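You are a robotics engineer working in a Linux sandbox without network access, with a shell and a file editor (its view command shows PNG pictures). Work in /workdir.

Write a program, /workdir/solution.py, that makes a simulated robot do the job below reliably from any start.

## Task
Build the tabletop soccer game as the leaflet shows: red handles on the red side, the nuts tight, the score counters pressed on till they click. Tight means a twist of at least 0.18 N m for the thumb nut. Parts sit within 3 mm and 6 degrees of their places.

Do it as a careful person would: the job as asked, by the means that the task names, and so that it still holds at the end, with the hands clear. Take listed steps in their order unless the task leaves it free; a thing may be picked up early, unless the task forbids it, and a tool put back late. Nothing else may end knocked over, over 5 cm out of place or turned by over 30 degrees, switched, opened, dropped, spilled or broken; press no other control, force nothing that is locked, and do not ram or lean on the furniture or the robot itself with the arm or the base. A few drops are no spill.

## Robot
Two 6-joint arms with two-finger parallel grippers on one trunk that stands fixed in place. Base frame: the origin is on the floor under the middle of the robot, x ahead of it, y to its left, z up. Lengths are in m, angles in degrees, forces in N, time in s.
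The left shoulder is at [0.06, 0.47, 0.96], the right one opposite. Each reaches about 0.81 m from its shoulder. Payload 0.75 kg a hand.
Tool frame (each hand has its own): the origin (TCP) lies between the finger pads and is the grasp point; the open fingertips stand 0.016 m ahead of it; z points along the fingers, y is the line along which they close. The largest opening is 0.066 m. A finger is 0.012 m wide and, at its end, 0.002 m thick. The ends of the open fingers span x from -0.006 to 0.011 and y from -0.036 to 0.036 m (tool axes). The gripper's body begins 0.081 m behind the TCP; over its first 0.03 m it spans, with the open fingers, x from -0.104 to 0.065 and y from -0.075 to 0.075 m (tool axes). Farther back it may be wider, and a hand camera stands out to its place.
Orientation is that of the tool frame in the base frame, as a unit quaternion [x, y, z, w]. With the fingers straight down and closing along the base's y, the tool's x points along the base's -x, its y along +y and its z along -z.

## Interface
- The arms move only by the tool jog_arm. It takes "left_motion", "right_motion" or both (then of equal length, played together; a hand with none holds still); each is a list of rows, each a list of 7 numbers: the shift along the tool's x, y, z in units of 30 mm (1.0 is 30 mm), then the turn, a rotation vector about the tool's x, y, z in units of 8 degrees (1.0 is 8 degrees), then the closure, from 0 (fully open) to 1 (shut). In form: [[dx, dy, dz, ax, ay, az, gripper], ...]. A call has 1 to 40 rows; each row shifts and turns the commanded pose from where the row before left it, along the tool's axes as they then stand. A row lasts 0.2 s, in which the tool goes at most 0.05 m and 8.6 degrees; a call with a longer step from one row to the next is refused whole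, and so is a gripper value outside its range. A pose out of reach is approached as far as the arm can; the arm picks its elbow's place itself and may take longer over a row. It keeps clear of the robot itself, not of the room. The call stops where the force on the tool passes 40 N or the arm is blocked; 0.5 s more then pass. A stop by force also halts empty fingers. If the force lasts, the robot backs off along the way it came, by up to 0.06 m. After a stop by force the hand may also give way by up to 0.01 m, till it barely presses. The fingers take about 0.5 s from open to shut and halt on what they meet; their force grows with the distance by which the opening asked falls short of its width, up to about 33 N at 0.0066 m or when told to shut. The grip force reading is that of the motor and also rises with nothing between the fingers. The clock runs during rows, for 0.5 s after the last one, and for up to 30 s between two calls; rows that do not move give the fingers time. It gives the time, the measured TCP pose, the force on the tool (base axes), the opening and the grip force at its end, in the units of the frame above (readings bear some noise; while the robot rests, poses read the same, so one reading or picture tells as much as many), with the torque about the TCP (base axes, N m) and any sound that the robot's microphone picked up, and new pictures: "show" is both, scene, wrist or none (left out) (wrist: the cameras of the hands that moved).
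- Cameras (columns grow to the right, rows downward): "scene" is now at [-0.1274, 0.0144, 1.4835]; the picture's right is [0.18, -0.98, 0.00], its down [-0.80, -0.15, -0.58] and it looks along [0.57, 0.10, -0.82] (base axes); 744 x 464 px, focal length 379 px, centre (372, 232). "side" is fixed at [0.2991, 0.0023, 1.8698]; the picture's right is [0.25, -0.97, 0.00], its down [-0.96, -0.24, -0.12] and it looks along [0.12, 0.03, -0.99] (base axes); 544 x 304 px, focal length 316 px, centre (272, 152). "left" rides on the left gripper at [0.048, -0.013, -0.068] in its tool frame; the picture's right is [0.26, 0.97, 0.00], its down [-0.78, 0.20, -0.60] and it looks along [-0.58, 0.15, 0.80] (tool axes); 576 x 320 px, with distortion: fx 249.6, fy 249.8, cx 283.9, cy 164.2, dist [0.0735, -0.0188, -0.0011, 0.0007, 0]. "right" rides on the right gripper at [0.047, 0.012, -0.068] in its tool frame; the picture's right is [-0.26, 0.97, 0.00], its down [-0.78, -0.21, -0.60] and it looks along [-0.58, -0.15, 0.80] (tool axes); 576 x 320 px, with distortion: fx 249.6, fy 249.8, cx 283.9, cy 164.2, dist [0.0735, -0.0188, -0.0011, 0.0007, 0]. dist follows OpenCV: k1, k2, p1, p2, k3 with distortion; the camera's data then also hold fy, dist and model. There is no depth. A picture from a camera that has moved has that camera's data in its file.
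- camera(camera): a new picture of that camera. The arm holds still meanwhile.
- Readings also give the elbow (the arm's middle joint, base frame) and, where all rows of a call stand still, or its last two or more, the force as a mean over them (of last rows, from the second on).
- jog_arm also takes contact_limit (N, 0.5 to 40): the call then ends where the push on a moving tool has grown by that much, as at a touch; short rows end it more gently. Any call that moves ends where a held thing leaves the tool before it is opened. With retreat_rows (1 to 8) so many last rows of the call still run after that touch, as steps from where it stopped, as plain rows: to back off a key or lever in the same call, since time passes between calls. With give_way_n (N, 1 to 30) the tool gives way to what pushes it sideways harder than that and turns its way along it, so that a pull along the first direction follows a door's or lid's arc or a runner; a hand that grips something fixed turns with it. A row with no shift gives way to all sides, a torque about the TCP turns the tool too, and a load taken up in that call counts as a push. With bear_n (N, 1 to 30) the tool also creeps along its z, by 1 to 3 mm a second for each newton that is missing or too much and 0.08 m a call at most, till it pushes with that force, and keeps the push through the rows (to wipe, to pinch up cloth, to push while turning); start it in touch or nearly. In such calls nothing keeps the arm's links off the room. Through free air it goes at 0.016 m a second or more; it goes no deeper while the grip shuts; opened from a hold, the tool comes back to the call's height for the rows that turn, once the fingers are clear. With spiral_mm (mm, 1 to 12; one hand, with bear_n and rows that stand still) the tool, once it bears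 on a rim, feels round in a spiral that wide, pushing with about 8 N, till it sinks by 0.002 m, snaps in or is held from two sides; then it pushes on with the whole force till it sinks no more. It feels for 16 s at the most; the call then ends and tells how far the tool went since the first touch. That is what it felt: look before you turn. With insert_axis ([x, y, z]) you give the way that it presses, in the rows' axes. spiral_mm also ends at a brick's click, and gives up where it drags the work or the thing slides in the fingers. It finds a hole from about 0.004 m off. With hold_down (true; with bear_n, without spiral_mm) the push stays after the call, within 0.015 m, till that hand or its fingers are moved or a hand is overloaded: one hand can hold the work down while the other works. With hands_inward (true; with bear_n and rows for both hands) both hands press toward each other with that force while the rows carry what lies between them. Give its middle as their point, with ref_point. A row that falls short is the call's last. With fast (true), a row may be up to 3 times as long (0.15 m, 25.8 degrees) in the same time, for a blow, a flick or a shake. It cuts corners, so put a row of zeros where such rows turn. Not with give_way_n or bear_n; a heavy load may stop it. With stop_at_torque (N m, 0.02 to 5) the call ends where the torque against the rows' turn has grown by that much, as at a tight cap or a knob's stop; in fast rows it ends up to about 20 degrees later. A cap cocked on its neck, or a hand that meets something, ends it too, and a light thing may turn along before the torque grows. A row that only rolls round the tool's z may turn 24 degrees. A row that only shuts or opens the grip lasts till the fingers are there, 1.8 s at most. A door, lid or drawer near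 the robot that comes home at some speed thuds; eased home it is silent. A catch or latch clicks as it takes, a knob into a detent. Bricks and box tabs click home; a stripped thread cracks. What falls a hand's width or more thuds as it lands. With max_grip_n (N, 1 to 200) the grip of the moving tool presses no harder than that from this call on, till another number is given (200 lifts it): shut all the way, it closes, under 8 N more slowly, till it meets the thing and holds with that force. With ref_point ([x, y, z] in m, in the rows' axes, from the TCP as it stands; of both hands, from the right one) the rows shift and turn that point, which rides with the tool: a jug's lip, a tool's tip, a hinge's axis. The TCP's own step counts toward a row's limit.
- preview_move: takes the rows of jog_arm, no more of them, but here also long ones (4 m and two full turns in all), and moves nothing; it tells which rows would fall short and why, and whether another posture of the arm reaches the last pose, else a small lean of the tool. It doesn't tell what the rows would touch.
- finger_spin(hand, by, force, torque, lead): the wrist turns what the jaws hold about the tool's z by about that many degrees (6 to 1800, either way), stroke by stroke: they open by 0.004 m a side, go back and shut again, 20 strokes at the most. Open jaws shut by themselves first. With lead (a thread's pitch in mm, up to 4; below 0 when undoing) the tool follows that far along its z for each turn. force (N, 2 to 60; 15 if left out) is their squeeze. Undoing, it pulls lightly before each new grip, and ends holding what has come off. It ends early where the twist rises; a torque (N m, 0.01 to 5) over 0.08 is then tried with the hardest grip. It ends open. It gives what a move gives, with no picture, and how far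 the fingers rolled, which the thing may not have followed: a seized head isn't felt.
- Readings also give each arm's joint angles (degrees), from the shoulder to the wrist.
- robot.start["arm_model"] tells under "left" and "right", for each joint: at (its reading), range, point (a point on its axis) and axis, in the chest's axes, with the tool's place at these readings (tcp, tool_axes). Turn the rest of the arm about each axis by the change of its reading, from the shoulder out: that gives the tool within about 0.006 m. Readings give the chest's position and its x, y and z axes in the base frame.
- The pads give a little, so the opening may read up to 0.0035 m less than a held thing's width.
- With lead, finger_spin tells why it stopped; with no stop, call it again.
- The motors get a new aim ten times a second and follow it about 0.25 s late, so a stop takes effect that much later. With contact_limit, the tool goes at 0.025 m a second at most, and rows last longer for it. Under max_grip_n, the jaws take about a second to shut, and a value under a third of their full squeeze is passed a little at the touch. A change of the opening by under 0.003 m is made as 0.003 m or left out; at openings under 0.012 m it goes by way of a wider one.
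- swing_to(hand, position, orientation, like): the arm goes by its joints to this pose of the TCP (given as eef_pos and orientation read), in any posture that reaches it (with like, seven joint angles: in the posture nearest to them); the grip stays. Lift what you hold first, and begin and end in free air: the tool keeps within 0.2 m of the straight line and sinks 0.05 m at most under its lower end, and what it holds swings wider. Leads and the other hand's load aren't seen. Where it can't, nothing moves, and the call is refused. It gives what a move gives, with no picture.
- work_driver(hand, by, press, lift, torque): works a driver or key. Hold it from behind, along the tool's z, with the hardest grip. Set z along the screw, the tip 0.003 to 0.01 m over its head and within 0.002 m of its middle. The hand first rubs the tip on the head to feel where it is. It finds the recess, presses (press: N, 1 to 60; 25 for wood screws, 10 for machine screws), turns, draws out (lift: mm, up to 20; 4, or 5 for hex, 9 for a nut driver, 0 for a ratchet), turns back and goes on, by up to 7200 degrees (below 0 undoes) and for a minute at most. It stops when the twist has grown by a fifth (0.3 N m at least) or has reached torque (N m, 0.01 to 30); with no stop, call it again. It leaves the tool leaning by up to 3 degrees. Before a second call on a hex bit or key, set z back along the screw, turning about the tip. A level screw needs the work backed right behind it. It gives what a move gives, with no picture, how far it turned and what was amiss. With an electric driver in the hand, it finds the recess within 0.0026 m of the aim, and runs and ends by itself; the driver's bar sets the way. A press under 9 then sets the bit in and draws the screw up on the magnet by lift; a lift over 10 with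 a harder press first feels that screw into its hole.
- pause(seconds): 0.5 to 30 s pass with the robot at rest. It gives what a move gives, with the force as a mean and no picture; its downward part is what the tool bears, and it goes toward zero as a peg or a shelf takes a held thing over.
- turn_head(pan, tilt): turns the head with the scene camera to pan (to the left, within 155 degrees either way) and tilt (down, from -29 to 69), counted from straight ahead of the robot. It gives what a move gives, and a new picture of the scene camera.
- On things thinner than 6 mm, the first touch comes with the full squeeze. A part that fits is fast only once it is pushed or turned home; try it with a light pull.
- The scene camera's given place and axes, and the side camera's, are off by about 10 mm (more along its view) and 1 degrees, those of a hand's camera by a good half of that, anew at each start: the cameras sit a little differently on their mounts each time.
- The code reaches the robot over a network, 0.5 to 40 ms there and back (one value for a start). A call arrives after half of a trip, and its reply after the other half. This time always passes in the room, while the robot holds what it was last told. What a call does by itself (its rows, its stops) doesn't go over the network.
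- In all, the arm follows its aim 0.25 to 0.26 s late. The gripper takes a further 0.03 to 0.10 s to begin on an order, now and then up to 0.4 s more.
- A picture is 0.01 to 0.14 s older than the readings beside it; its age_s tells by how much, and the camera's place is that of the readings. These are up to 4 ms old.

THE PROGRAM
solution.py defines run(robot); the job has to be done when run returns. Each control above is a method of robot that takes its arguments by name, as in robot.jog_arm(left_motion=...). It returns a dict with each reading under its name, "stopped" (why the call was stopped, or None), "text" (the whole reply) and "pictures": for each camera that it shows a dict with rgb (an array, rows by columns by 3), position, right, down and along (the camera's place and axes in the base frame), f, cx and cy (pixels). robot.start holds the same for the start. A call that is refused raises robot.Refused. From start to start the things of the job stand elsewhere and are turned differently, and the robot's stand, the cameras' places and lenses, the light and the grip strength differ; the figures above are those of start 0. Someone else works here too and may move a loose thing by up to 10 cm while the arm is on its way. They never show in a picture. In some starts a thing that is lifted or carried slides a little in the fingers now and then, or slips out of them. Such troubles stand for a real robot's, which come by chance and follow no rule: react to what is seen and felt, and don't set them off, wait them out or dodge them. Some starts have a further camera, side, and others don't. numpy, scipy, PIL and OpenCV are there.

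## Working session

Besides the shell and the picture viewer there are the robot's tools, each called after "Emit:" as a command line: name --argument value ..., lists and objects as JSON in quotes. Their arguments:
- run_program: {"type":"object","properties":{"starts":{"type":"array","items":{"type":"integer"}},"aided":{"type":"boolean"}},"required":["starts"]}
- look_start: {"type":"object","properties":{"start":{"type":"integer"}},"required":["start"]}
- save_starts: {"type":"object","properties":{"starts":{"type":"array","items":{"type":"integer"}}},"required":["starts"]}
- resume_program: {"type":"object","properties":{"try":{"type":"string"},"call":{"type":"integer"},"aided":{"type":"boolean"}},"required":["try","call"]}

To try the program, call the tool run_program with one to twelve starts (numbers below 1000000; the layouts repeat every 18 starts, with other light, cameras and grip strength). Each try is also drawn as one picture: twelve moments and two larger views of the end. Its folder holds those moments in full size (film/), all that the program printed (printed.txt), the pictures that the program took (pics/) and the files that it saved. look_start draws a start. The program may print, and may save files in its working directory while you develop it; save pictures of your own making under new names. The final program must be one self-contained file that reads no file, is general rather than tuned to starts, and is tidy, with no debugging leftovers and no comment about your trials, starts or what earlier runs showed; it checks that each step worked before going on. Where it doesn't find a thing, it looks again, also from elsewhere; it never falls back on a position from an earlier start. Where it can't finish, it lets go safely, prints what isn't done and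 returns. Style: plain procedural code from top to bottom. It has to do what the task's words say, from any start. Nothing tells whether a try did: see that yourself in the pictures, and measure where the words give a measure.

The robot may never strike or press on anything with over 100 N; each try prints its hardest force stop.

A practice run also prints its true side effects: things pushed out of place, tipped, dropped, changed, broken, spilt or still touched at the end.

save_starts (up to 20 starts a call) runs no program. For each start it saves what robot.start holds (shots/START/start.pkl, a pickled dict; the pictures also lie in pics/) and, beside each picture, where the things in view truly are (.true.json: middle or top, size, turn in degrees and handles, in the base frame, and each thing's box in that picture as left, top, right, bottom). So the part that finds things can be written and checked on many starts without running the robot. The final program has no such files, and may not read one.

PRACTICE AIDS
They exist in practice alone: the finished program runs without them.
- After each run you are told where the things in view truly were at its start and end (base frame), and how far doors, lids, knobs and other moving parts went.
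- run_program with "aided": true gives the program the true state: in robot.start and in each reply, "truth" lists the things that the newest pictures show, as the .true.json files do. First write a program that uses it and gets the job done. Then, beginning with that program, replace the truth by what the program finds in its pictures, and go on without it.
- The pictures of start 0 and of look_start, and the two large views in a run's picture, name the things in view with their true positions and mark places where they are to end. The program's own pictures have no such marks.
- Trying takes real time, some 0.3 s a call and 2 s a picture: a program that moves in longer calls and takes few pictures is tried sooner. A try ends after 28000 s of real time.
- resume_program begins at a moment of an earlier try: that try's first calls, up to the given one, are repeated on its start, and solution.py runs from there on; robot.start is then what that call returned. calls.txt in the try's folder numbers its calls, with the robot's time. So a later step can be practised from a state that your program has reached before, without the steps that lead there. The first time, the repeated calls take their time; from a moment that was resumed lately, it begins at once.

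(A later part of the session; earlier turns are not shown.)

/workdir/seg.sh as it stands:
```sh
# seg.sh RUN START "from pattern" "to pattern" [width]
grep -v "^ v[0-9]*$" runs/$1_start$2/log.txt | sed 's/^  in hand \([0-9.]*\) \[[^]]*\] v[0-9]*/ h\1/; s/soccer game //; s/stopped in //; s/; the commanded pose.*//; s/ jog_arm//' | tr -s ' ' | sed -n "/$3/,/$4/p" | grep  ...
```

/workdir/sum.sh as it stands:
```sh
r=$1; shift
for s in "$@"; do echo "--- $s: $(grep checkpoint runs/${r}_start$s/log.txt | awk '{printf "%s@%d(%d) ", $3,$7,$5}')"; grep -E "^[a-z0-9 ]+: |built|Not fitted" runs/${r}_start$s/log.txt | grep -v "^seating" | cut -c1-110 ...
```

Emit:
run_program --starts '[59,60,61,62,64,66,67,58,55,63,56,69]' --aided true

```text
start 59: the program ran to its end; ended at 3598 s after 2389 calls; force stops 0; side effects: none; picture: runs/043_start59/film.png
truly, at the start (base frame, m): soccer game box middle [0.45, 0.147, 0.784], turned -85.0 degrees; red keeper rod middle [0.402, 0.43, 0.787], turned -88.0 degrees; blue striker rod middle [0.399, 0.537, 0.787], turned -88.0 degrees; red striker rod middle [0.404, 0.375, 0.787], turned -88.0 degrees; blue keeper rod middle [0.4, 0.482, 0.787], turned -88.0 degrees; red goal middle [0.618, -0.179, 0.781], turned 84.0 degrees; top rail middle [0.435, -0.248, 0.762], turned 0.0 degrees; blue goal middle [0.429, -0.174, 0.783], turned -90.0 degrees; top rail middle [0.526, -0.323, 0.761], turned 165.0 degrees; red score counter middle [0.402, -0.213, 0.756], turned 66.0 degrees; thumb nut middle [0.586, -0.073, 0.755], turned 92.0 degrees; thumb nut middle [0.59, -0.124, 0.755], turned 159.0 degrees; blue score counter middle [0.298, -0.14, 0.756], turned -84.0 degrees; thumb nut middle [0.445, -0.127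, 0.755], turned 2.0 degrees; thumb nut middle [0.52, -0.074, 0.755], turned 55.0 degrees; soccer parts board middle [0.435, -0.2, 0.748], turned -90.0 degrees
truly, at the end (base frame, m): soccer game box middle [0.363, 0.148, 0.784], turned -91.0 degrees; red keeper rod middle [0.344, 0.242, 0.785], turned -91.0 degrees; blue striker rod middle [0.383, 0.178, 0.785], turned 89.0 degrees; red striker rod middle [0.341, 0.119, 0.785], turned -91.0 degrees; blue keeper rod middle [0.382, 0.055, 0.785], turned 89.0 degrees; red goal middle [0.365, 0.292, 0.785], turned -91.0 degrees; top rail middle [0.443, 0.148, 0.814], turned 89.0 degrees; blue goal middle [0.361, 0.004, 0.785], turned 89.0 degrees; top rail middle [0.282, 0.15, 0.814], turned -91.0 degrees; red score counter middle [0.365, 0.292, 0.828], turned -91.0 degrees; thumb nut middle [0.445, 0.272, 0.827], turned -32.0 degrees; thumb nut middle [0.442, 0.022, 0.827], turned -178.0 degrees; blue score counter middle [0.361, 0.004, 0.828], turned 89.0 degrees; thumb nut middle [0.283, 0.274, 0.827], turned 111.0 degrees; thumb nut middle [0.28, 0.024, 0.827], turned 59.0 degrees; rod rack middle [0.405, 0.456, 0.772], turned -88.0 degrees

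start 60: the program ran to its end; ended at 4091 s after 2591 calls; force stops 0; side effects: none; picture: runs/043_start60/film.png
truly, at the start (base frame, m): soccer game box middle [0.474, 0.193, 0.784], turned -85.0 degrees; red keeper rod middle [0.516, 0.497, 0.787], turned -85.0 degrees; blue striker rod middle [0.507, 0.603, 0.787], turned -85.0 degrees; red striker rod middle [0.52, 0.442, 0.787], turned -85.0 degrees; blue keeper rod middle [0.511, 0.548, 0.787], turned -85.0 degrees; red goal middle [0.602, -0.115, 0.783], turned 124.0 degrees; top rail middle [0.485, -0.198, 0.762], turned 0.0 degrees; blue goal middle [0.411, -0.136, 0.783], turned -97.0 degrees; top rail middle [0.513, -0.297, 0.75], turned 3.0 degrees; red score counter middle [0.338, -0.062, 0.756], turned 177.0 degrees; thumb nut middle [0.63, -0.024, 0.755], turned 171.0 degrees; thumb nut middle [0.658, -0.193, 0.751], turned 57.0 degrees; blue score counter middle [0.317, -0.126, 0.755], turned 161.0 degrees; thumb nut middle [0.5, -0.047, 0.755], turned -90.0 degrees; thumb nut middle [0.443, -0.072, 0.755], turned 56.0 degrees; soccer parts board middle [0.485, -0.15, 0.748], turned -90.0 degrees
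truly, at the end (base frame, m): soccer game box middle [0.373, 0.209, 0.784], turned -93.0 degrees; red keeper rod middle [0.356, 0.303, 0.785], turned -92.0 degrees; blue striker rod middle [0.395, 0.238, 0.785], turned 87.0 degrees; red striker rod middle [0.35, 0.18, 0.785], turned -92.0 degrees; blue keeper rod middle [0.389, 0.111, 0.785], turned 88.0 degrees; red goal middle [0.38, 0.353, 0.785], turned -93.0 degrees; top rail middle [0.293, 0.214, 0.814], turned 87.0 degrees; blue goal middle [0.367, 0.065, 0.785], turned 87.0 degrees; top rail middle [0.454, 0.205, 0.814], turned 87.0 degrees; red score counter middle [0.38, 0.353, 0.828], turned 87.0 degrees; thumb nut middle [0.448, 0.08, 0.827], turned -153.0 degrees; thumb nut middle [0.46, 0.33, 0.827], turned -2.0 degrees; blue score counter middle [0.367, 0.065, 0.828], turned 88.0 degrees; thumb nut middle [0.298, 0.337, 0.827], turned 170.0 degrees; thumb nut middle [0.287, 0.088, 0.827], turned 123.0 degrees; rod rack middle [0.517, 0.524, 0.772], turned -85.0 degrees

start 61: the program ran to its end; ended at 3412 s after 2275 calls; force stops 0; side effects: none; picture: runs/043_start61/film.png
truly, at the start (base frame, m): soccer game box middle [0.473, 0.131, 0.784], turned -94.0 degrees; red keeper rod middle [0.44, 0.449, 0.787], turned -104.0 degrees; blue striker rod middle [0.465, 0.553, 0.787], turned -104.0 degrees; red striker rod middle [0.427, 0.395, 0.787], turned -104.0 degrees; blue keeper rod middle [0.452, 0.499, 0.787], turned -104.0 degrees; red goal middle [0.612, -0.167, 0.781], turned 97.0 degrees; top rail middle [0.435, -0.248, 0.762], turned 0.0 degrees; blue goal middle [0.409, -0.162, 0.783], turned -56.0 degrees; top rail middle [0.503, -0.303, 0.762],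 turned -4.0 degrees; red score counter middle [0.285, -0.1, 0.756], turned -147.0 degrees; thumb nut middle [0.595, -0.099, 0.755], turned 57.0 degrees; thumb nut middle [0.508, -0.165, 0.755], turned -17.0 degrees; blue score counter middle [0.303, -0.165, 0.756], turned 89.0 degrees; thumb nut middle [0.454, -0.074, 0.755], turned 77.0 degrees; thumb nut middle [0.523, -0.075, 0.755], turned -112.0 degrees; soccer parts board middle [0.435, -0.2, 0.748], turned -90.0 degrees
truly, at the end (base frame, m): soccer game box middle [0.366, 0.175, 0.784], turned -98.0 degrees; red keeper rod middle [0.358, 0.269, 0.785], turned -97.0 degrees; blue striker rod middle [0.39, 0.201, 0.785], turned 82.0 degrees; red striker rod middle [0.342, 0.144, 0.785], turned -98.0 degrees; blue keeper rod middle [0.372, 0.076, 0.785], turned 83.0 degrees; red goal middle [0.385, 0.317, 0.785], turned -97.0 degrees; top rail middle [0.447, 0.165, 0.814], turned 82.0 degrees; blue goal middle [0.347, 0.032, 0.785], turned 82.0 degrees; top rail middle [0.286, 0.186, 0.814], turned 83.0 degrees; red score counter middle [0.385, 0.317, 0.828], turned 82.0 degrees; thumb nut middle [0.463, 0.288, 0.827], turned -66.0 degrees; thumb nut middle [0.269, 0.061, 0.827], turned 37.0 degrees; blue score counter middle [0.347, 0.032, 0.828], turned 82.0 degrees; thumb nut middle [0.429, 0.04, 0.827], turned 25.0 degrees; thumb nut middle [0.302, 0.309, 0.827], turned -91.0 degrees; rod rack middle [0.45, 0.473, 0.772], turned -104.0 degrees

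start 62: the program ran to its end; ended at 3188 s after 2118 calls; force stops 0; side effects: none; picture: runs/043_start62/film.png
truly, at the start (base frame, m): soccer game box middle [0.482, 0.022, 0.784], turned 154.0 degrees; red keeper rod middle [0.488, 0.336, 0.787], turned -91.0 degrees; blue striker rod middle [0.49, 0.443, 0.787], turned -91.0 degrees; red striker rod middle [0.487, 0.281, 0.787], turned -91.0 degrees; blue keeper rod middle [0.489, 0.387, 0.787], turned -91.0 degrees; red goal middle [0.593, -0.274, 0.783], turned -90.0 degrees; top rail middle [0.485, -0.348, 0.762], turned 0.0 degrees; blue goal middle [0.486, -0.267, 0.783], turned -171.0 degrees; top rail middle [0.515, -0.411, 0.762], turned 176.0 degrees; red score counter middle [0.365, -0.2, 0.762], turned -90.0 degrees; thumb nut middle [0.62, -0.197, 0.755], turned -90.0 degrees; thumb nut middle [0.311, -0.251, 0.749], turned -27.0 degrees; blue score counter middle [0.397, -0.237, 0.756], turned 80.0 degrees; thumb nut middle [0.448, -0.178, 0.755], turned 114.0 degrees; thumb nut middle [0.566, -0.225, 0.755], turned -18.0 degrees; soccer parts board middle [0.485, -0.3, 0.748], turned -90.0 degrees
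truly, at the end (base frame, m): soccer game box middle [0.38, 0.025, 0.784], turned 89.0 degrees; red keeper rod middle [0.399, -0.073, 0.785], turned 89.0 degrees; blue striker rod middle [0.36, -0.005, 0.785], turned -91.0 degrees; red striker rod middle [0.4, 0.054, 0.785], turned 89.0 degrees; blue keeper rod middle [0.361, 0.121, 0.785], turned -90.0 degrees; red goal middle [0.378, -0.12, 0.785], turned 89.0 degrees; top rail middle [0.299, 0.025, 0.814], turned 89.0 degrees; blue goal middle [0.382, 0.168, 0.785], turned -91.0 degrees; top rail middle [0.461, 0.024, 0.814], turned -91.0 degrees; red score counter middle [0.378, -0.12, 0.828], turned 90.0 degrees; thumb nut middle [0.3, 0.15, 0.827], turned -48.0 degrees; thumb nut middle [0.462, 0.149, 0.827], turned 79.0 degrees; blue score counter middle [0.382, 0.168, 0.828], turned 89.0 degrees; thumb nut middle [0.298, -0.1, 0.827], turned 60.0 degrees; thumb nut middle [0.46, -0.101, 0.827], turned -63.0 degrees; rod rack middle [0.492, 0.361, 0.772], turned -91.0 degrees

start 64: the program ran to its end; ended at 3381 s after 2270 calls; force stops 0; side effects: none; picture: runs/043_start64/film.png
truly, at the start (base frame, m): soccer game box middle [0.543, 0.033, 0.784], turned -99.0 degrees; red keeper rod middle [0.511, 0.326, 0.787], turned -91.0 degrees; blue striker rod middle [0.596, 0.476, 0.774], turned -63.0 degrees; red striker rod middle [0.51, 0.271, 0.787], turned -91.0 degrees; blue keeper rod middle [0.512, 0.378, 0.787], turned -91.0 degrees; red goal middle [0.643, -0.274, 0.783], turned -90.0 degrees; top rail middle [0.535, -0.348, 0.762], turned 0.0 degrees; blue goal middle [0.505, -0.28, 0.783], turned 137.0 degrees; top rail middle [0.535, -0.402, 0.762], turned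 0.0 degrees; red score counter middle [0.422, -0.194, 0.756], turned -85.0 degrees; thumb nut middle [0.706, -0.22, 0.752], turned -15.0 degrees; thumb nut middle [0.603, -0.204, 0.755], turned -135.0 degrees; blue score counter middle [0.372, -0.254, 0.756], turned 175.0 degrees; thumb nut middle [0.363, -0.342, 0.751], turned -78.0 degrees; thumb nut middle [0.482, -0.202, 0.755], turned 158.0 degrees; soccer parts board middle [0.535, -0.3, 0.748], turned -90.0 degrees
truly, at the end (base frame, m): soccer game box middle [0.416, 0.019, 0.784], turned -90.0 degrees; red keeper rod middle [0.397, 0.112, 0.785], turned -90.0 degrees; blue striker rod middle [0.438, 0.049, 0.785], turned 90.0 degrees; red striker rod middle [0.395, -0.011, 0.785], turned -90.0 degrees; blue keeper rod middle [0.437, -0.078, 0.785], turned 90.0 degrees; red goal middle [0.416, 0.163, 0.785], turned -90.0 degrees; top rail middle [0.335, 0.02, 0.814], turned 91.0 degrees; blue goal middle [0.418, -0.125, 0.785], turned 90.0 degrees; top rail middle [0.497, 0.021, 0.814], turned 90.0 degrees; red score counter middle [0.416, 0.163, 0.828], turned -90.0 degrees; thumb nut middle [0.497, 0.145, 0.827], turned -70.0 degrees; thumb nut middle [0.498, -0.105, 0.827], turned -86.0 degrees; blue score counter middle [0.418, -0.125, 0.828], turned 91.0 degrees; thumb nut middle [0.335, 0.144, 0.827], turned 102.0 degrees; thumb nut middle [0.336, -0.106, 0.827], turned 30.0 degrees; rod rack middle [0.515, 0.352, 0.772], turned -91.0 degrees

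start 66: the program ran to its end; ended at 3597 s after 2367 calls; force stops 0; side effects: none; picture: runs/043_start66/film.png
truly, at the start (base frame, m): soccer game box middle [0.482, 0.064, 0.784], turned 9.0 degrees; red keeper rod middle [0.493, 0.347, 0.787], turned -95.0 degrees; blue striker rod middle [0.502, 0.453, 0.787], turned -95.0 degrees; red striker rod middle [0.489, 0.292, 0.787], turned -95.0 degrees; blue keeper rod middle [0.497, 0.398, 0.787], turned -95.0 degrees; red goal middle [0.59, -0.241, 0.783], turned -84.0 degrees; top rail middle [0.49, -0.325, 0.762], turned 6.0 degrees; blue goal middle [0.499, -0.249, 0.783], turned -9.0 degrees; top rail middle [0.495, -0.379, 0.762], turned 6.0 degrees; red score counter middle [0.335, -0.181, 0.756], turned 127.0 degrees; thumb nut middle [0.609, -0.161, 0.755], turned -84.0 degrees; thumb nut middle [0.469, -0.167, 0.755], turned -103.0 degrees; blue score counter middle [0.316, -0.283, 0.755], turned -174.0 degrees; thumb nut middle [0.44, -0.247, 0.755], turned -2.0 degrees; thumb nut middle [0.374, -0.283, 0.755], turned -33.0 degrees; soccer parts board middle [0.485, -0.277, 0.748], turned -84.0 degrees
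truly, at the end (base frame, m): soccer game box middle [0.375, 0.045, 0.784], turned 89.0 degrees; red keeper rod middle [0.394, -0.052, 0.785], turned 89.0 degrees; blue striker rod middle [0.355, 0.015, 0.785], turned -91.0 degrees; red striker rod middle [0.395, 0.075, 0.785], turned 89.0 degrees; blue keeper rod middle [0.354, 0.142, 0.785], turned -91.0 degrees; red goal middle [0.372, -0.099, 0.785], turned 89.0 degrees; top rail middle [0.456, 0.045, 0.814], turned 89.0 degrees; blue goal middle [0.378, 0.188, 0.785], turned -91.0 degrees; top rail middle [0.295, 0.047, 0.814], turned -91.0 degrees; red score counter middle [0.372, -0.099, 0.828], turned -91.0 degrees; thumb nut middle [0.296, 0.171, 0.827], turned -102.0 degrees; thumb nut middle [0.454, -0.081, 0.827], turned -10.0 degrees; blue score counter middle [0.378, 0.188, 0.828], turned -90.0 degrees; thumb nut middle [0.458, 0.169, 0.827], turned 151.0 degrees; thumb nut middle [0.292, -0.079, 0.827], turned 61.0 degrees; rod rack middle [0.499, 0.372, 0.772], turned -95.0 degrees

start 67: the program ran to its end; ended at 4063 s after 2669 calls; force stops 0; side effects: none; picture: runs/043_start67/film.png
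truly, at the start (base frame, m): soccer game box middle [0.533, 0.122, 0.784], turned -145.0 degrees; red keeper rod middle [0.498, 0.4, 0.787], turned -90.0 degrees; blue striker rod middle [0.498, 0.507, 0.787], turned -90.0 degrees; red striker rod middle [0.498, 0.345, 0.787], turned -90.0 degrees; blue keeper rod middle [0.498, 0.452, 0.787], turned -90.0 degrees; red goal middle [0.645, -0.207, 0.783], turned 35.0 degrees; top rail middle [0.472, -0.292, 0.762], turned -1.0 degrees; blue goal middle [0.529, -0.224, 0.783], turned -90.0 degrees; top rail middle [0.556, -0.357, 0.762], turned 4.0 degrees; red score counter middle [0.366, -0.145, 0.755], turned 163.0 degrees; thumb nut middle [0.693, -0.113, 0.752], turned 27.0 degrees; thumb nut middle [0.536, -0.155, 0.755], turned -14.0 degrees; blue score counter middle [0.415, -0.222, 0.762], turned -90.0 degrees; thumb nut middle [0.434, -0.185, 0.755], turned 7.0 degrees; thumb nut middle [0.641, -0.311, 0.755], turned 92.0 degrees; soccer parts board middle [0.535, -0.25, 0.748], turned -90.0 degrees
truly, at the end (base frame, m): soccer game box middle [0.443, 0.074, 0.784], turned -100.0 degrees; red keeper rod middle [0.439, 0.173, 0.785], turned -100.0 degrees; blue striker rod middle [0.468, 0.103, 0.785], turned 80.0 degrees; red striker rod middle [0.42, 0.048, 0.785], turned -100.0 degrees; blue keeper rod middle [0.448, -0.026, 0.785], turned 80.0 degrees; red goal middle [0.467, 0.215, 0.785], turned -100.0 degrees; top rail middle [0.363, 0.087, 0.814], turned 81.0 degrees; blue goal middle [0.419, -0.068, 0.785], turned 81.0 degrees; top rail middle [0.522, 0.06, 0.814], turned 80.0 degrees; red score counter middle [0.467, 0.215, 0.828], turned -100.0 degrees; thumb nut middle [0.543, 0.183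, 0.827], turned -87.0 degrees; thumb nut middle [0.501, -0.063, 0.827], turned 1.0 degrees; blue score counter middle [0.419, -0.068, 0.828], turned 81.0 degrees; thumb nut middle [0.342, -0.036, 0.827], turned -94.0 degrees; thumb nut middle [0.384, 0.211, 0.827], turned 104.0 degrees; rod rack middle [0.501, 0.426, 0.772], turned -90.0 degrees

start 58: the program ran to its end; ended at 3271 s after 2175 calls; force stops 0; side effects: none; picture: runs/043_start58/film.png
truly, at the start (base frame, m): soccer game box middle [0.525, 0.04, 0.784], turned -86.0 degrees; red keeper rod middle [0.469, 0.348, 0.787], turned -81.0 degrees; blue striker rod middle [0.452, 0.454, 0.787], turned -81.0 degrees; red striker rod middle [0.478, 0.294, 0.787], turned -81.0 degrees; blue keeper rod middle [0.461, 0.399, 0.787], turned -81.0 degrees; red goal middle [0.622, -0.265, 0.783], turned -59.0 degrees; top rail middle [0.48, -0.343, 0.762], turned 0.0 degrees; blue goal middle [0.492, -0.291, 0.783], turned -78.0 degrees; top rail middle [0.48, -0.397, 0.762], turned 0.0 degrees; red score counter middle [0.362, -0.169, 0.756], turned 27.0 degrees; thumb nut middle [0.613, -0.176, 0.755], turned 83.0 degrees; thumb nut middle [0.55, -0.174, 0.755], turned 85.0 degrees; blue score counter middle [0.361, -0.266, 0.762], turned -90.0 degrees; thumb nut middle [0.496, -0.192, 0.755], turned -90.0 degrees; thumb nut middle [0.436, -0.191, 0.755], turned -90.0 degrees; soccer parts board middle [0.48, -0.295, 0.748], turned -90.0 degrees
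truly, at the end (base frame, m): soccer game box middle [0.373, 0.019, 0.784], turned -91.0 degrees; red keeper rod middle [0.355, 0.115, 0.785], turned -91.0 degrees; blue striker rod middle [0.394, 0.049, 0.785], turned 89.0 degrees; red striker rod middle [0.353, -0.015, 0.785], turned -91.0 degrees; blue keeper rod middle [0.391, -0.078, 0.785], turned 89.0 degrees; red goal middle [0.376, 0.162, 0.785], turned -91.0 degrees; top rail middle [0.293, 0.02, 0.814], turned 89.0 degrees; blue goal middle [0.372, -0.125, 0.785], turned 90.0 degrees; top rail middle [0.454, 0.018, 0.814], turned 89.0 degrees; red score counter middle [0.376, 0.162, 0.828], turned -91.0 degrees; thumb nut middle [0.456, 0.143, 0.827], turned -16.0 degrees; thumb nut middle [0.294, 0.145, 0.827], turned 77.0 degrees; blue score counter middle [0.372, -0.125, 0.828], turned 90.0 degrees; thumb nut middle [0.291, -0.105, 0.827], turned 158.0 degrees; thumb nut middle [0.453, -0.107, 0.827], turned -129.0 degrees; rod rack middle [0.469, 0.374, 0.772], turned -81.0 degrees

start 55: the program ran to its end; ended at 3810 s after 2494 calls; force stops 0; side effects: none; picture: runs/043_start55/film.png
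truly, at the start (base frame, m): soccer game box middle [0.482, 0.033, 0.784], turned -90.0 degrees; red keeper rod middle [0.457, 0.32, 0.787], turned -86.0 degrees; blue striker rod middle [0.406, 0.467, 0.775], turned 96.0 degrees; red striker rod middle [0.46, 0.265, 0.787], turned -86.0 degrees; blue keeper rod middle [0.453, 0.371, 0.787], turned -86.0 degrees; red goal middle [0.606, -0.265, 0.783], turned 170.0 degrees; top rail middle [0.465, -0.353, 0.762], turned 177.0 degrees; blue goal middle [0.468, -0.272, 0.783], turned 22.0 degrees; top rail middle [0.485, -0.402, 0.762], turned 0.0 degrees; red score counter middle [0.333, -0.161, 0.753], turned 90.0 degrees; thumb nut middle [0.383, -0.281, 0.755], turned 178.0 degrees; thumb nut middle [0.56, -0.197, 0.755], turned -90.0 degrees; blue score counter middle [0.311, -0.283, 0.754], turned -157.0 degrees; thumb nut middle [0.39, -0.198, 0.755], turned -8.0 degrees; thumb nut middle [0.652, -0.117, 0.747], turned 164.0 degrees; soccer parts board middle [0.485, -0.3, 0.748], turned -90.0 degrees
truly, at the end (base frame, m): soccer game box middle [0.373, 0.014, 0.784], turned -90.0 degrees; red keeper rod middle [0.353, 0.111, 0.785], turned -90.0 degrees; blue striker rod middle [0.395, 0.044, 0.785], turned 90.0 degrees; red striker rod middle [0.354, -0.016, 0.785], turned -90.0 degrees; blue keeper rod middle [0.392, -0.083, 0.785], turned 90.0 degrees; red goal middle [0.374, 0.158, 0.785], turned -90.0 degrees; top rail middle [0.453, 0.014, 0.814], turned -90.0 degrees; blue goal middle [0.373, -0.13, 0.785], turned 90.0 degrees; top rail middle [0.293, 0.014, 0.814], turned 90.0 degrees; red score counter middle [0.374, 0.158, 0.828], turned -90.0 degrees; thumb nut middle [0.293, 0.139,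 0.827], turned -97.0 degrees; thumb nut middle [0.453, -0.112, 0.827], turned -16.0 degrees; blue score counter middle [0.373, -0.13, 0.828], turned -90.0 degrees; thumb nut middle [0.291, -0.111, 0.827], turned -95.0 degrees; thumb nut middle [0.455, 0.138, 0.827], turned 93.0 degrees; rod rack middle [0.458, 0.346, 0.772], turned -86.0 degrees

start 63: the program ran to its end; ended at 4401 s after 2860 calls; force stops 1, the hardest at 40 N; side effects: none; picture: runs/043_start63/film.png
truly, at the start (base frame, m): soccer game box middle [0.515, 0.13, 0.784], turned -96.0 degrees; red keeper rod middle [0.559, 0.434, 0.787], turned -81.0 degrees; blue striker rod middle [0.543, 0.539, 0.787], turned -81.0 degrees; red striker rod middle [0.567, 0.379, 0.787], turned -81.0 degrees; blue keeper rod middle [0.551, 0.485, 0.787], turned -81.0 degrees; red goal middle [0.66, -0.176, 0.783], turned 83.0 degrees; top rail middle [0.535, -0.248, 0.762], turned 0.0 degrees; blue goal middle [0.529, -0.174, 0.783], turned -90.0 degrees; top rail middle [0.553, -0.338, 0.757], turned 15.0 degrees; red score counter middle [0.364, -0.113, 0.754], turned 169.0 degrees; thumb nut middle [0.658, -0.076, 0.755], turned 40.0 degrees; thumb nut middle [0.61, -0.097, 0.755], turned -90.0 degrees; blue score counter middle [0.432, -0.146, 0.756], turned 43.0 degrees; thumb nut middle [0.55, -0.097, 0.755], turned -90.0 degrees; thumb nut middle [0.494, -0.086, 0.755], turned 5.0 degrees; soccer parts board middle [0.535, -0.2, 0.748], turned -90.0 degrees
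truly, at the end (base frame, m): soccer game box middle [0.416, 0.12, 0.784], turned -94.0 degrees; red keeper rod middle [0.415, 0.213, 0.785], turned -94.0 degrees; blue striker rod middle [0.451, 0.152, 0.785], turned 86.0 degrees; red striker rod middle [0.394, 0.092, 0.785], turned -94.0 degrees; blue keeper rod middle [0.428, 0.022, 0.785], turned 86.0 degrees; red goal middle [0.426, 0.263, 0.785], turned -94.0 degrees; top rail middle [0.336, 0.127, 0.814], turned 86.0 degrees; blue goal middle [0.405, -0.023, 0.785], turned 86.0 degrees; top rail middle [0.498, 0.115, 0.814], turned 86.0 degrees; red score counter middle [0.387, 0.187, 0.764], turned 84.0 degrees; thumb nut middle [0.507, 0.239, 0.827], turned -39.0 degrees; thumb nut middle [0.345, 0.251, 0.827], turned -123.0 degrees; blue score counter middle [0.405, -0.023, 0.828], turned 86.0 degrees; thumb nut middle [0.487, -0.011, 0.827], turned -93.0 degrees; thumb nut middle [0.326, 0.002, 0.827], turned -9.0 degrees; rod rack middle [0.558, 0.46, 0.772], turned -81.0 degrees

start 56: the program ran to its end; ended at 3621 s after 2357 calls; force stops 0; side effects: none; picture: runs/043_start56/film.png
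truly, at the start (base frame, m): soccer game box middle [0.459, 0.1, 0.784], turned -169.0 degrees; red keeper rod middle [0.506, 0.398, 0.787], turned -78.0 degrees; blue striker rod middle [0.398, 0.567, 0.748], turned 86.0 degrees; red striker rod middle [0.518, 0.344, 0.787], turned -78.0 degrees; blue keeper rod middle [0.496, 0.449, 0.787], turned -78.0 degrees; red goal middle [0.646, -0.217, 0.783], turned -179.0 degrees; top rail middle [0.625, -0.295, 0.757], turned 173.0 degrees; blue goal middle [0.557, -0.154, 0.783], turned 176.0 degrees; top rail middle [0.496, -0.38, 0.757], turned 12.0 degrees; red score counter middle [0.406, -0.156, 0.756], turned 83.0 degrees; thumb nut middle [0.641, -0.123, 0.755], turned -101.0 degrees; thumb nut middle [0.372, -0.216, 0.755], turned -134.0 degrees; blue score counter middle [0.386, -0.262, 0.756], turned -45.0 degrees; thumb nut middle [0.366, -0.31, 0.755], turned -101.0 degrees; thumb nut middle [0.328, -0.112, 0.751], turned 6.0 degrees; soccer parts board middle [0.485, -0.25, 0.748], turned -90.0 degrees
truly, at the end (base frame, m): soccer game box middle [0.414, 0.08, 0.784], turned -106.0 degrees; red keeper rod middle [0.421, 0.174, 0.785], turned -106.0 degrees; blue striker rod middle [0.442, 0.106, 0.785], turned 74.0 degrees; red striker rod middle [0.385, 0.053, 0.785], turned -106.0 degrees; blue keeper rod middle [0.406, -0.019, 0.785], turned 74.0 degrees; red goal middle [0.453, 0.218, 0.785], turned -107.0 degrees; top rail middle [0.336, 0.103, 0.814], turned -106.0 degrees; blue goal middle [0.373, -0.058, 0.785], turned 74.0 degrees; top rail middle [0.491, 0.056, 0.814], turned -106.0 degrees; red score counter middle [0.453, 0.218, 0.828], turned 74.0 degrees; thumb nut middle [0.371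, 0.222, 0.827], turned -121.0 degrees; thumb nut middle [0.301, -0.018, 0.827], turned 164.0 degrees; blue score counter middle [0.373, -0.058, 0.828], turned -106.0 degrees; thumb nut middle [0.456, -0.063, 0.827], turned -46.0 degrees; thumb nut middle [0.527, 0.177, 0.827], turned 133.0 degrees; rod rack middle [0.504, 0.424, 0.772], turned -78.0 degrees

start 69: the program ran to its end; ended at 3450 s after 2295 calls; force stops 0; side effects: none; picture: runs/043_start69/film.png
truly, at the start (base frame, m): soccer game box middle [0.487, -0.002, 0.784], turned -168.0 degrees; red keeper rod middle [0.469, 0.339, 0.787], turned -99.0 degrees; blue striker rod middle [0.486, 0.444, 0.787], turned -99.0 degrees; red striker rod middle [0.415, 0.252, 0.753], turned 85.0 degrees; blue keeper rod middle [0.477, 0.39, 0.787], turned -99.0 degrees; red goal middle [0.621, -0.299, 0.783], turned -82.0 degrees; top rail middle [0.485, -0.348, 0.762], turned 0.0 degrees; blue goal middle [0.485, -0.266, 0.783], turned 43.0 degrees; top rail middle [0.485, -0.402, 0.762], turned 0.0 degrees; red score counter middle [0.317, -0.238, 0.755], turned -160.0 degrees; thumb nut middle [0.641, -0.203, 0.755], turned 36.0 degrees; thumb nut middle [0.56, -0.197, 0.755], turned -90.0 degrees; blue score counter middle [0.374, -0.307, 0.756], turned 101.0 degrees; thumb nut middle [0.384, -0.176, 0.755], turned -166.0 degrees; thumb nut middle [0.404, -0.23, 0.755], turned 3.0 degrees; soccer parts board middle [0.485, -0.3, 0.748], turned -90.0 degrees
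truly, at the end (base frame, m): soccer game box middle [0.371, 0.018, 0.784], turned -90.0 degrees; red keeper rod middle [0.352, 0.111, 0.785], turned -90.0 degrees; blue striker rod middle [0.392, 0.048, 0.785], turned 90.0 degrees; red striker rod middle [0.352, -0.012, 0.785], turned -90.0 degrees; blue keeper rod middle [0.391, -0.079, 0.785], turned 90.0 degrees; red goal middle [0.371, 0.161, 0.785], turned -90.0 degrees; top rail middle [0.452, 0.019, 0.814], turned 90.0 degrees; blue goal middle [0.371, -0.126, 0.785], turned 90.0 degrees; top rail middle [0.29, 0.019, 0.814], turned 90.0 degrees; red score counter middle [0.371, 0.161, 0.828], turned -89.0 degrees; thumb nut middle [0.29, 0.143, 0.827], turned 97.0 degrees; thumb nut middle [0.452, -0.107, 0.827], turned -61.0 degrees; blue score counter middle [0.371, -0.126, 0.828], turned -90.0 degrees; thumb nut middle [0.29, -0.107, 0.827], turned -175.0 degrees; thumb nut middle [0.452, 0.143, 0.827], turned 145.0 degrees; rod rack middle [0.477, 0.364, 0.772], turned -99.0 degrees
```

```bash
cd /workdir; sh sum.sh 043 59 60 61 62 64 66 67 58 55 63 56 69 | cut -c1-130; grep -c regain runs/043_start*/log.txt
```

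```text
--- 59: cal@151(58) stock@320(106) box@427(173) blue_goal@517(230) red_goal@668(320) red_keeper_rod@746(361) blue_keeper_rod@842(4
      1 nut 4: the arm was stopped: stopped in row 1 (left hand): the held thing left the tool; the commanded pose is 
      1 The game is built.
--- 60: cal@142(56) stock@404(136) box@516(201) blue_goal@629(270) red_goal@801(372) red_keeper_rod@876(413) blue_keeper_rod@967(4
      1 rail 1: the fingers don't get down beside it
      2 nut 1: it isn't where it was
      1 nut 3: it isn't where it was
      1 The game is built.
--- 61: cal@149(56) stock@300(96) box@410(164) blue_goal@506(224) red_goal@677(336) blue_keeper_rod@765(379) red_keeper_rod@838(41
      1 red striker rod: the arm was stopped: stopped in row 4 (left hand): the held thing left the tool; the commande
      1 nut 4: it isn't where it was
      1 The game is built.
--- 62: cal@150(58) stock@285(94) box@498(227) red_goal@586(284) blue_goal@767(376) blue_keeper_rod@852(417) red_keeper_rod@946(46
      1 The game is built.
--- 64: cal@151(58) stock@315(106) box@426(173) blue_goal@531(237) red_goal@686(331) red_keeper_rod@775(380) blue_keeper_rod@883(4
      1 The game is built.
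--- 66: cal@150(57) stock@331(113) box@548(248) red_goal@648(309) blue_goal@876(434) blue_keeper_rod@951(474) red_keeper_rod@1047(
      1 box: the arm was stopped: stopped in row 1 (left hand): the held thing left the tool; the commanded pose is no
      1 blue goal: the arm was stopped: stopped in row 9 (left hand): the held thing left the tool; the commanded pose
      1 The game is built.
--- 67: cal@142(56) stock@294(100) box@417(170) blue_goal@511(227) red_goal@691(339) red_keeper_rod@772(383) blue_keeper_rod@871(4
      1 nut 1: it isn't where it was
      1 red counter: the fingers haven't closed on it
      1 red counter: the fingers don't get down beside it
      2 red counter: the fingers haven't closed on it
      1 red counter: the box isn't where it was
      1 The game is built.
--- 58: cal@149(56) stock@325(108) box@519(223) blue_goal@624(295) red_goal@763(381) red_keeper_rod@837(420) blue_keeper_rod@940(4
      1 The game is built.
--- 55: cal@150(57) stock@306(101) box@519(232) blue_goal@607(289) red_goal@798(402) red_keeper_rod@871(441) blue_keeper_rod@976(4
      1 red goal: the arm was stopped: stopped in row 10 (left hand): the held thing left the tool; the commanded pose
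      1 rail 1: the arm was stopped: stopped in row 18 (right hand): the held thing left the tool; the commanded pose 
      1 rail 1: the fingers don't get down beside it
      1 nut 1: it isn't where it was
      1 The game is built.
--- 63: cal@152(60) stock@300(104) box@411(173) blue_goal@505(229) red_goal@663(322) red_keeper_rod@744(365) blue_keeper_rod@839(4
      1 rail 1: it isn't where it was
      1 red counter: the box isn't where it was
      1 red counter: the arm was stopped: stopped in row 5 (left hand): the force on the tool passed its limit at 40 N
      9 red counter: the fingers don't get down beside it
      1 Not fitted: red counter
--- 56: cal@152(57) stock@348(125) box@472(195) blue_goal@575(257) red_goal@717(345) red_keeper_rod@798(386) blue_keeper_rod@894(4
      1 nut 4: the fingers don't get down beside it
      1 The game is built.
--- 69: cal@143(57) stock@281(97) box@497(205) blue_goal@581(260) red_goal@766(383) red_keeper_rod@849(426) blue_keeper_rod@944(47
      1 The game is built.
runs/043_start55/log.txt:0
runs/043_start56/log.txt:0
runs/043_start58/log.txt:0
runs/043_start59/log.txt:0
runs/043_start60/log.txt:0
runs/043_start61/log.txt:0
runs/043_start62/log.txt:0
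runs/043_start63/log.txt:0
runs/043_start64/log.txt:0
runs/043_start66/log.txt:0
runs/043_start67/log.txt:0
runs/043_start69/log.txt:0
```

```bash
cd /workdir && grep checkpoint runs/043_start63/log.txt | tail -4; sh seg.sh 043 63 "checkpoint blue_counter" "Not fitted" 170 | head -120
```

```text
== checkpoint nut_3 call 1565 clock 2473.0 cpu 292
== checkpoint nut_4 call 1957 clock 2959.3 cpu 319
== checkpoint nut_2 call 2345 clock 3439.5 cpu 342
== checkpoint blue_counter call 2474 clock 3670.0 cpu 368
== checkpoint blue_counter call 2474 clock 3670.0 cpu 368
look red counter 1.25 (344.4 -116.6 751.9 yaw -16.7 tilt 81.5)
seating red counter: across 406.9 above -78.1
plan red counter right 14.7 0.1 12 0 w60 (406.6 -113.0 756.3 yaw -32.7 tilt 90.0) False
 hover 1.2 [ 1.4 0.3 -0.7 1.2 -0.2 -0.1]
 settle 2 0.9 0.11
 feel 1.5/3 0.0/3 0.4/2 -0.4/3 -0.2/3 0.0/2 -1.6/3 -1.3/3 drift [-0.7 -1.7]
 lower [-0.7 -0.8 0.6]
 down [-0.7 -0.8 0.6 -0.1 0.1 -0.2] [-0.4, -2.2, 2.7]
 shut 0.0592 [-2.3, -3.3, 5.3]
 h1.2 settle 0 0.3 0.31
 feel 1.8/2 1.8/2 1.0/5 3.0/9 drift [1.4 1.7]
 lower [ 1.3 1.4 -0.1]
 set down
 TRUE 2510 red score counter [ 0.4 -0.11 0.76] 154.0 90 moved 38
look red counter 1.34 (408.6 -111.9 755.9 yaw 64.9 tilt 89.4)
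 seen box 1.6 (410.1 129.7 740.5 yaw -93.7 tilt 0.1) [ 1. -1. 0.]
look box 1.6 (410.1 129.7 740.5 yaw -93.7 tilt 0.1)
seating red counter: across 402.3 above -78.3
plan red counter right 9.2 0.0 49 40 w60 (414.2 -222.3 748.4 yaw 176.3 tilt 0.0) False
 hover 1.09 [ 1.7 -0.6 -0.9 1.7 -1.2 -0.1]
 settle 3 1.5 0.29
 feel 1.0/3 0.9/3 1.8/3 1.3/4 1.3/2 1.3/2 0.6/4 1.1/4 drift [-0. -0.5]
 lower [-0.3 -1.3 -0.2]
 down [-0.3 -1.3 -0.2 -0.2 -0. 0. ] [-3.0, -4.1, 3.5]
 shut 0.0592 [-2.0, -3.8, 2.7]
 h1.15 settle 3 1.2 0.25
 feel 0.3/2 -0.1/3 0.5/4 2.3/9 drift [0.8 1.1]
 lower [ 0.7 0. -1.1]
 set down
 TRUE 2562 red score counter [ 0.42 -0.23 0.76] 176.0 0 moved 114
look red counter 1.37 (416.1 -221.7 748.0 yaw 176.3 tilt 0.8)
 seen box 1.64 (410.3 129.6 739.9 yaw -93.7 tilt 0.2) [ 0. -0. -0.]
look box 1.64 (410.3 129.6 739.9 yaw -93.7 tilt 0.2)
seating red counter: across 511.4 above -65.8
plan red counter right 4.6 0.0 40 40 w16 (487.7 70.5 820.0 yaw 176.3 tilt 0.0) False
 hover 1.19 [ 0.3 -0.8 0.6 1.2 -0.6 0. ]
 settle 3 0.9 0.19
 down [-1.4 -0.4 0.1 -0.3 0.3 -0.4] [-1.8, -1.0, 0.6]
 shut 0.0148 [-3.5, -0.3, -0.1]
 h1.11 settle 3 2.2 0.17
 feel 0.1/2 1.2/4 3.0/4 drift [-0.3 1.4]
 lower [-0.8 1.4 -0.2]
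 set down
 TRUE 2601 red score counter [0.49 0.07 0.83] 177.0 0 moved 219
look red counter 1.27 (488.2 72.9 818.6 yaw 177.1 tilt 1.1)
 seen box 1.61 (410.3 129.9 740.2 yaw -93.7 tilt 0.1) [0. 0. 0.]
look box 1.61 (410.3 129.9 740.2 yaw -93.7 tilt 0.1)
seating red counter: across 222.5 above 4.9
plan red counter left 0.1 0.0 9 10 w16 (419.7 273.5 814.0 yaw -93.7 tilt 0.0) True
 hover 1.2 [-0.7 -1. 0.2 -4. 0.4 -0.1]
 settle 3 1.3 0.41
 down [-0.4 -0.1 1.2 -0.1 -0.1 0.1] [3.5, -1.9, -0.4]
 shut 0.0148 [8.5, -6.7, 2.1]
 h1.09 box 1.57 [-2.5 0.8 -5.8 -0.1 1. -0.8]
 goal 1.82 [-1.7 0.6 0. -0. -0.1 0.4]
 h1.04 box 1.13 [-11.8 -0.3 1.6 0.5 0.2 -0.4]
 goal 1.59 [ 0.2 1.6 1.4 0. -0. 0.6]
 settle 3 0.4 0.17
 feel 1.4/6 2.8/11 drift [ 1. -1.]
 h1.06 box 0.89 [-0.2 -0.9 -0.1 -0. -0. -0.1]
red counter: the box isn't where it was
 h0.96 TRUE 2645 blue striker rod [0.44 0.16 0.79] 86.0 11 moved 4
 TRUE 2647 red keeper rod [0.41 0.23 0.79] -94.0 11 moved 5
 [2647] ['row 5 (left hand): the force on the tool passed its limit at 40 N (the readings are from after the ']
red counter: the arm was stopped: row 5 (left hand): the force on the tool passed its limit at 40 N (the readings are from after the stop)
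 TRUE 2650 red score counter [0.39 0.19 0.77] 84.0 3 moved 175
 TRUE 2651 box [0.42 0.12 0.78] -94.0 0 moved 5
 TRUE 2651 red striker rod [0.4 0.1 0.79] -94.0 11 moved 4
 TRUE 2651 red goal [0.43 0.27 0.79] -94.0 0 moved 5
 TRUE 2651 top rail [0.34 0.13 0.81] 86.0 0 moved 4
 TRUE 2651 red score counter [0.39 0.19 0.76] 84.0 0 moved 7
 TRUE 2652 red keeper rod [0.41 0.22 0.79] -94.0 7 moved 6
 TRUE 2652 thumb nut [ 0.49 -0.01 0.83] -92.0 0 moved 5
 seen red counter 1.12 (380.1 194.9 747.8 yaw 84.5 tilt 1.5) [2. 1. 0.]
look red counter 1.12 (380.1 194.9 747.8 yaw 84.5 tilt 1.5)
 seen box 1.29 (409.6 127.0 740.2 yaw -93.8 tilt 0.1) [13. -3. 4.]
seating red counter: across 85.8 above -66.7
plan red counter left 13.6 13.0 1 0 w16 (419.0 270.7 814.0 yaw 86.2 tilt 0.0) True
 shove [0.87 0.5 0. ] 20.033850788794766
 hover 1.32 [-1.2 -0.7 -1.3 -0.8 -1.5 -0. ]
 settle 3 1.4 0.38
 TRUE 2671 red keeper rod [0.41 0.23 0.79] -94.0 55 moved 7
 down [ 3.2 -2.6 14.6 -1. -0.9 0.5] [-7.3, 6.2, 18.7]
red counter: the fingers don't get down beside it
 TRUE 2675 top rail [0.5 0.12 0.81] 86.0 0 moved 4
look red counter 1.36 (378.9 194.3 748.7 yaw -95.9 tilt 0.4)
 seen box 1.77 (408.9 126.7 740.1 yaw -94.0 tilt 0.3) [-1. -0. 0.]
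seating red counter: across 86.9 above -64.8
plan red counter left 13.3 13.1 0 0 w16 (418.8 270.3 814.0 yaw 86.0 tilt 0.0) True
 shove [-0. -1. 0.] 17.95037106671495
 hover 1.27 [-0.6 -0.4 -1.4 -0.7 0. -0.1]
 settle 3 1.9 0.28
 TRUE 2694 red keeper rod [0.41 0.23 0.79] -94.0 80 moved 5
 TRUE 2694 thumb nut [0.33 0. 0.83] -9.0 0 moved 4
 down [ 3.4 -2.5 14.9 -0.8 -0.9 0.4] [-11.5, 10.0, 15.3]
red counter: the fingers don't get down beside it
 TRUE 2698 blue striker rod [0.44 0.15 0.79] 87.0 7 moved 4
 TRUE 2698 blue goal [ 0.41 -0.02 0.79] 86.0 0 moved 4
look red counter 1.31 (378.4 193.7 748.8 yaw -96.1 tilt 0.2)
 seen box 1.76 (408.4 126.3 740.3 yaw -94.0 tilt 0.3) [-0. -0. 0.]
seating red counter: across 87.0 above -64.9
plan red counter left 13.3 13.0 0 0 w16 (418.5 269.9 814.0 yaw 86.0 tilt 0.0) True
 shove [-0. -1. 0.] 18.278196327735127
 hover 1.25 [-0.3 0.3 -1.3 -0.4 -0.1 0.2]
 settle 2 0.7 0.14
 down [ 2.3 -2.9 14.7 -0.7 -0.8 0.3] [-7.4, 8.1, 23.3]
red counter: the fingers don't get down beside it
 TRUE 2720 blue keeper rod [0.43 0.03 0.79] 87.0 11 moved 4
 TRUE 2720 thumb nut [0.51 0.24 0.83] -38.0 0 moved 4
 TRUE 2720 thumb nut [0.34 0.25 0.83] -123.0 0 moved 5
look red counter 1.35 (378.6 193.1 748.7 yaw -96.0 tilt 0.1)
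 seen box 1.74 (408.5 125.8 740.3 yaw -94.0 tilt 0.2) [ 0. -0. 0.]
seating red counter: across 86.9 above -65.2
plan red counter left 13.3 13.1 0 0 w16 (418.5 269.4 814.0 yaw 86.0 tilt 0.0) True
 shove [-0. -1. 0.] 18.91617749548549
 hover 1.31 [-0.2 0.1 -1.2 0.3 -0. 0. ]
 settle 2 0.3 0.11
 down [ 2.9 -2.3 15.2 -0.6 -0.9 0.2] [-5.8, 6.6, 20.0]
red counter: the fingers don't get down beside it
```

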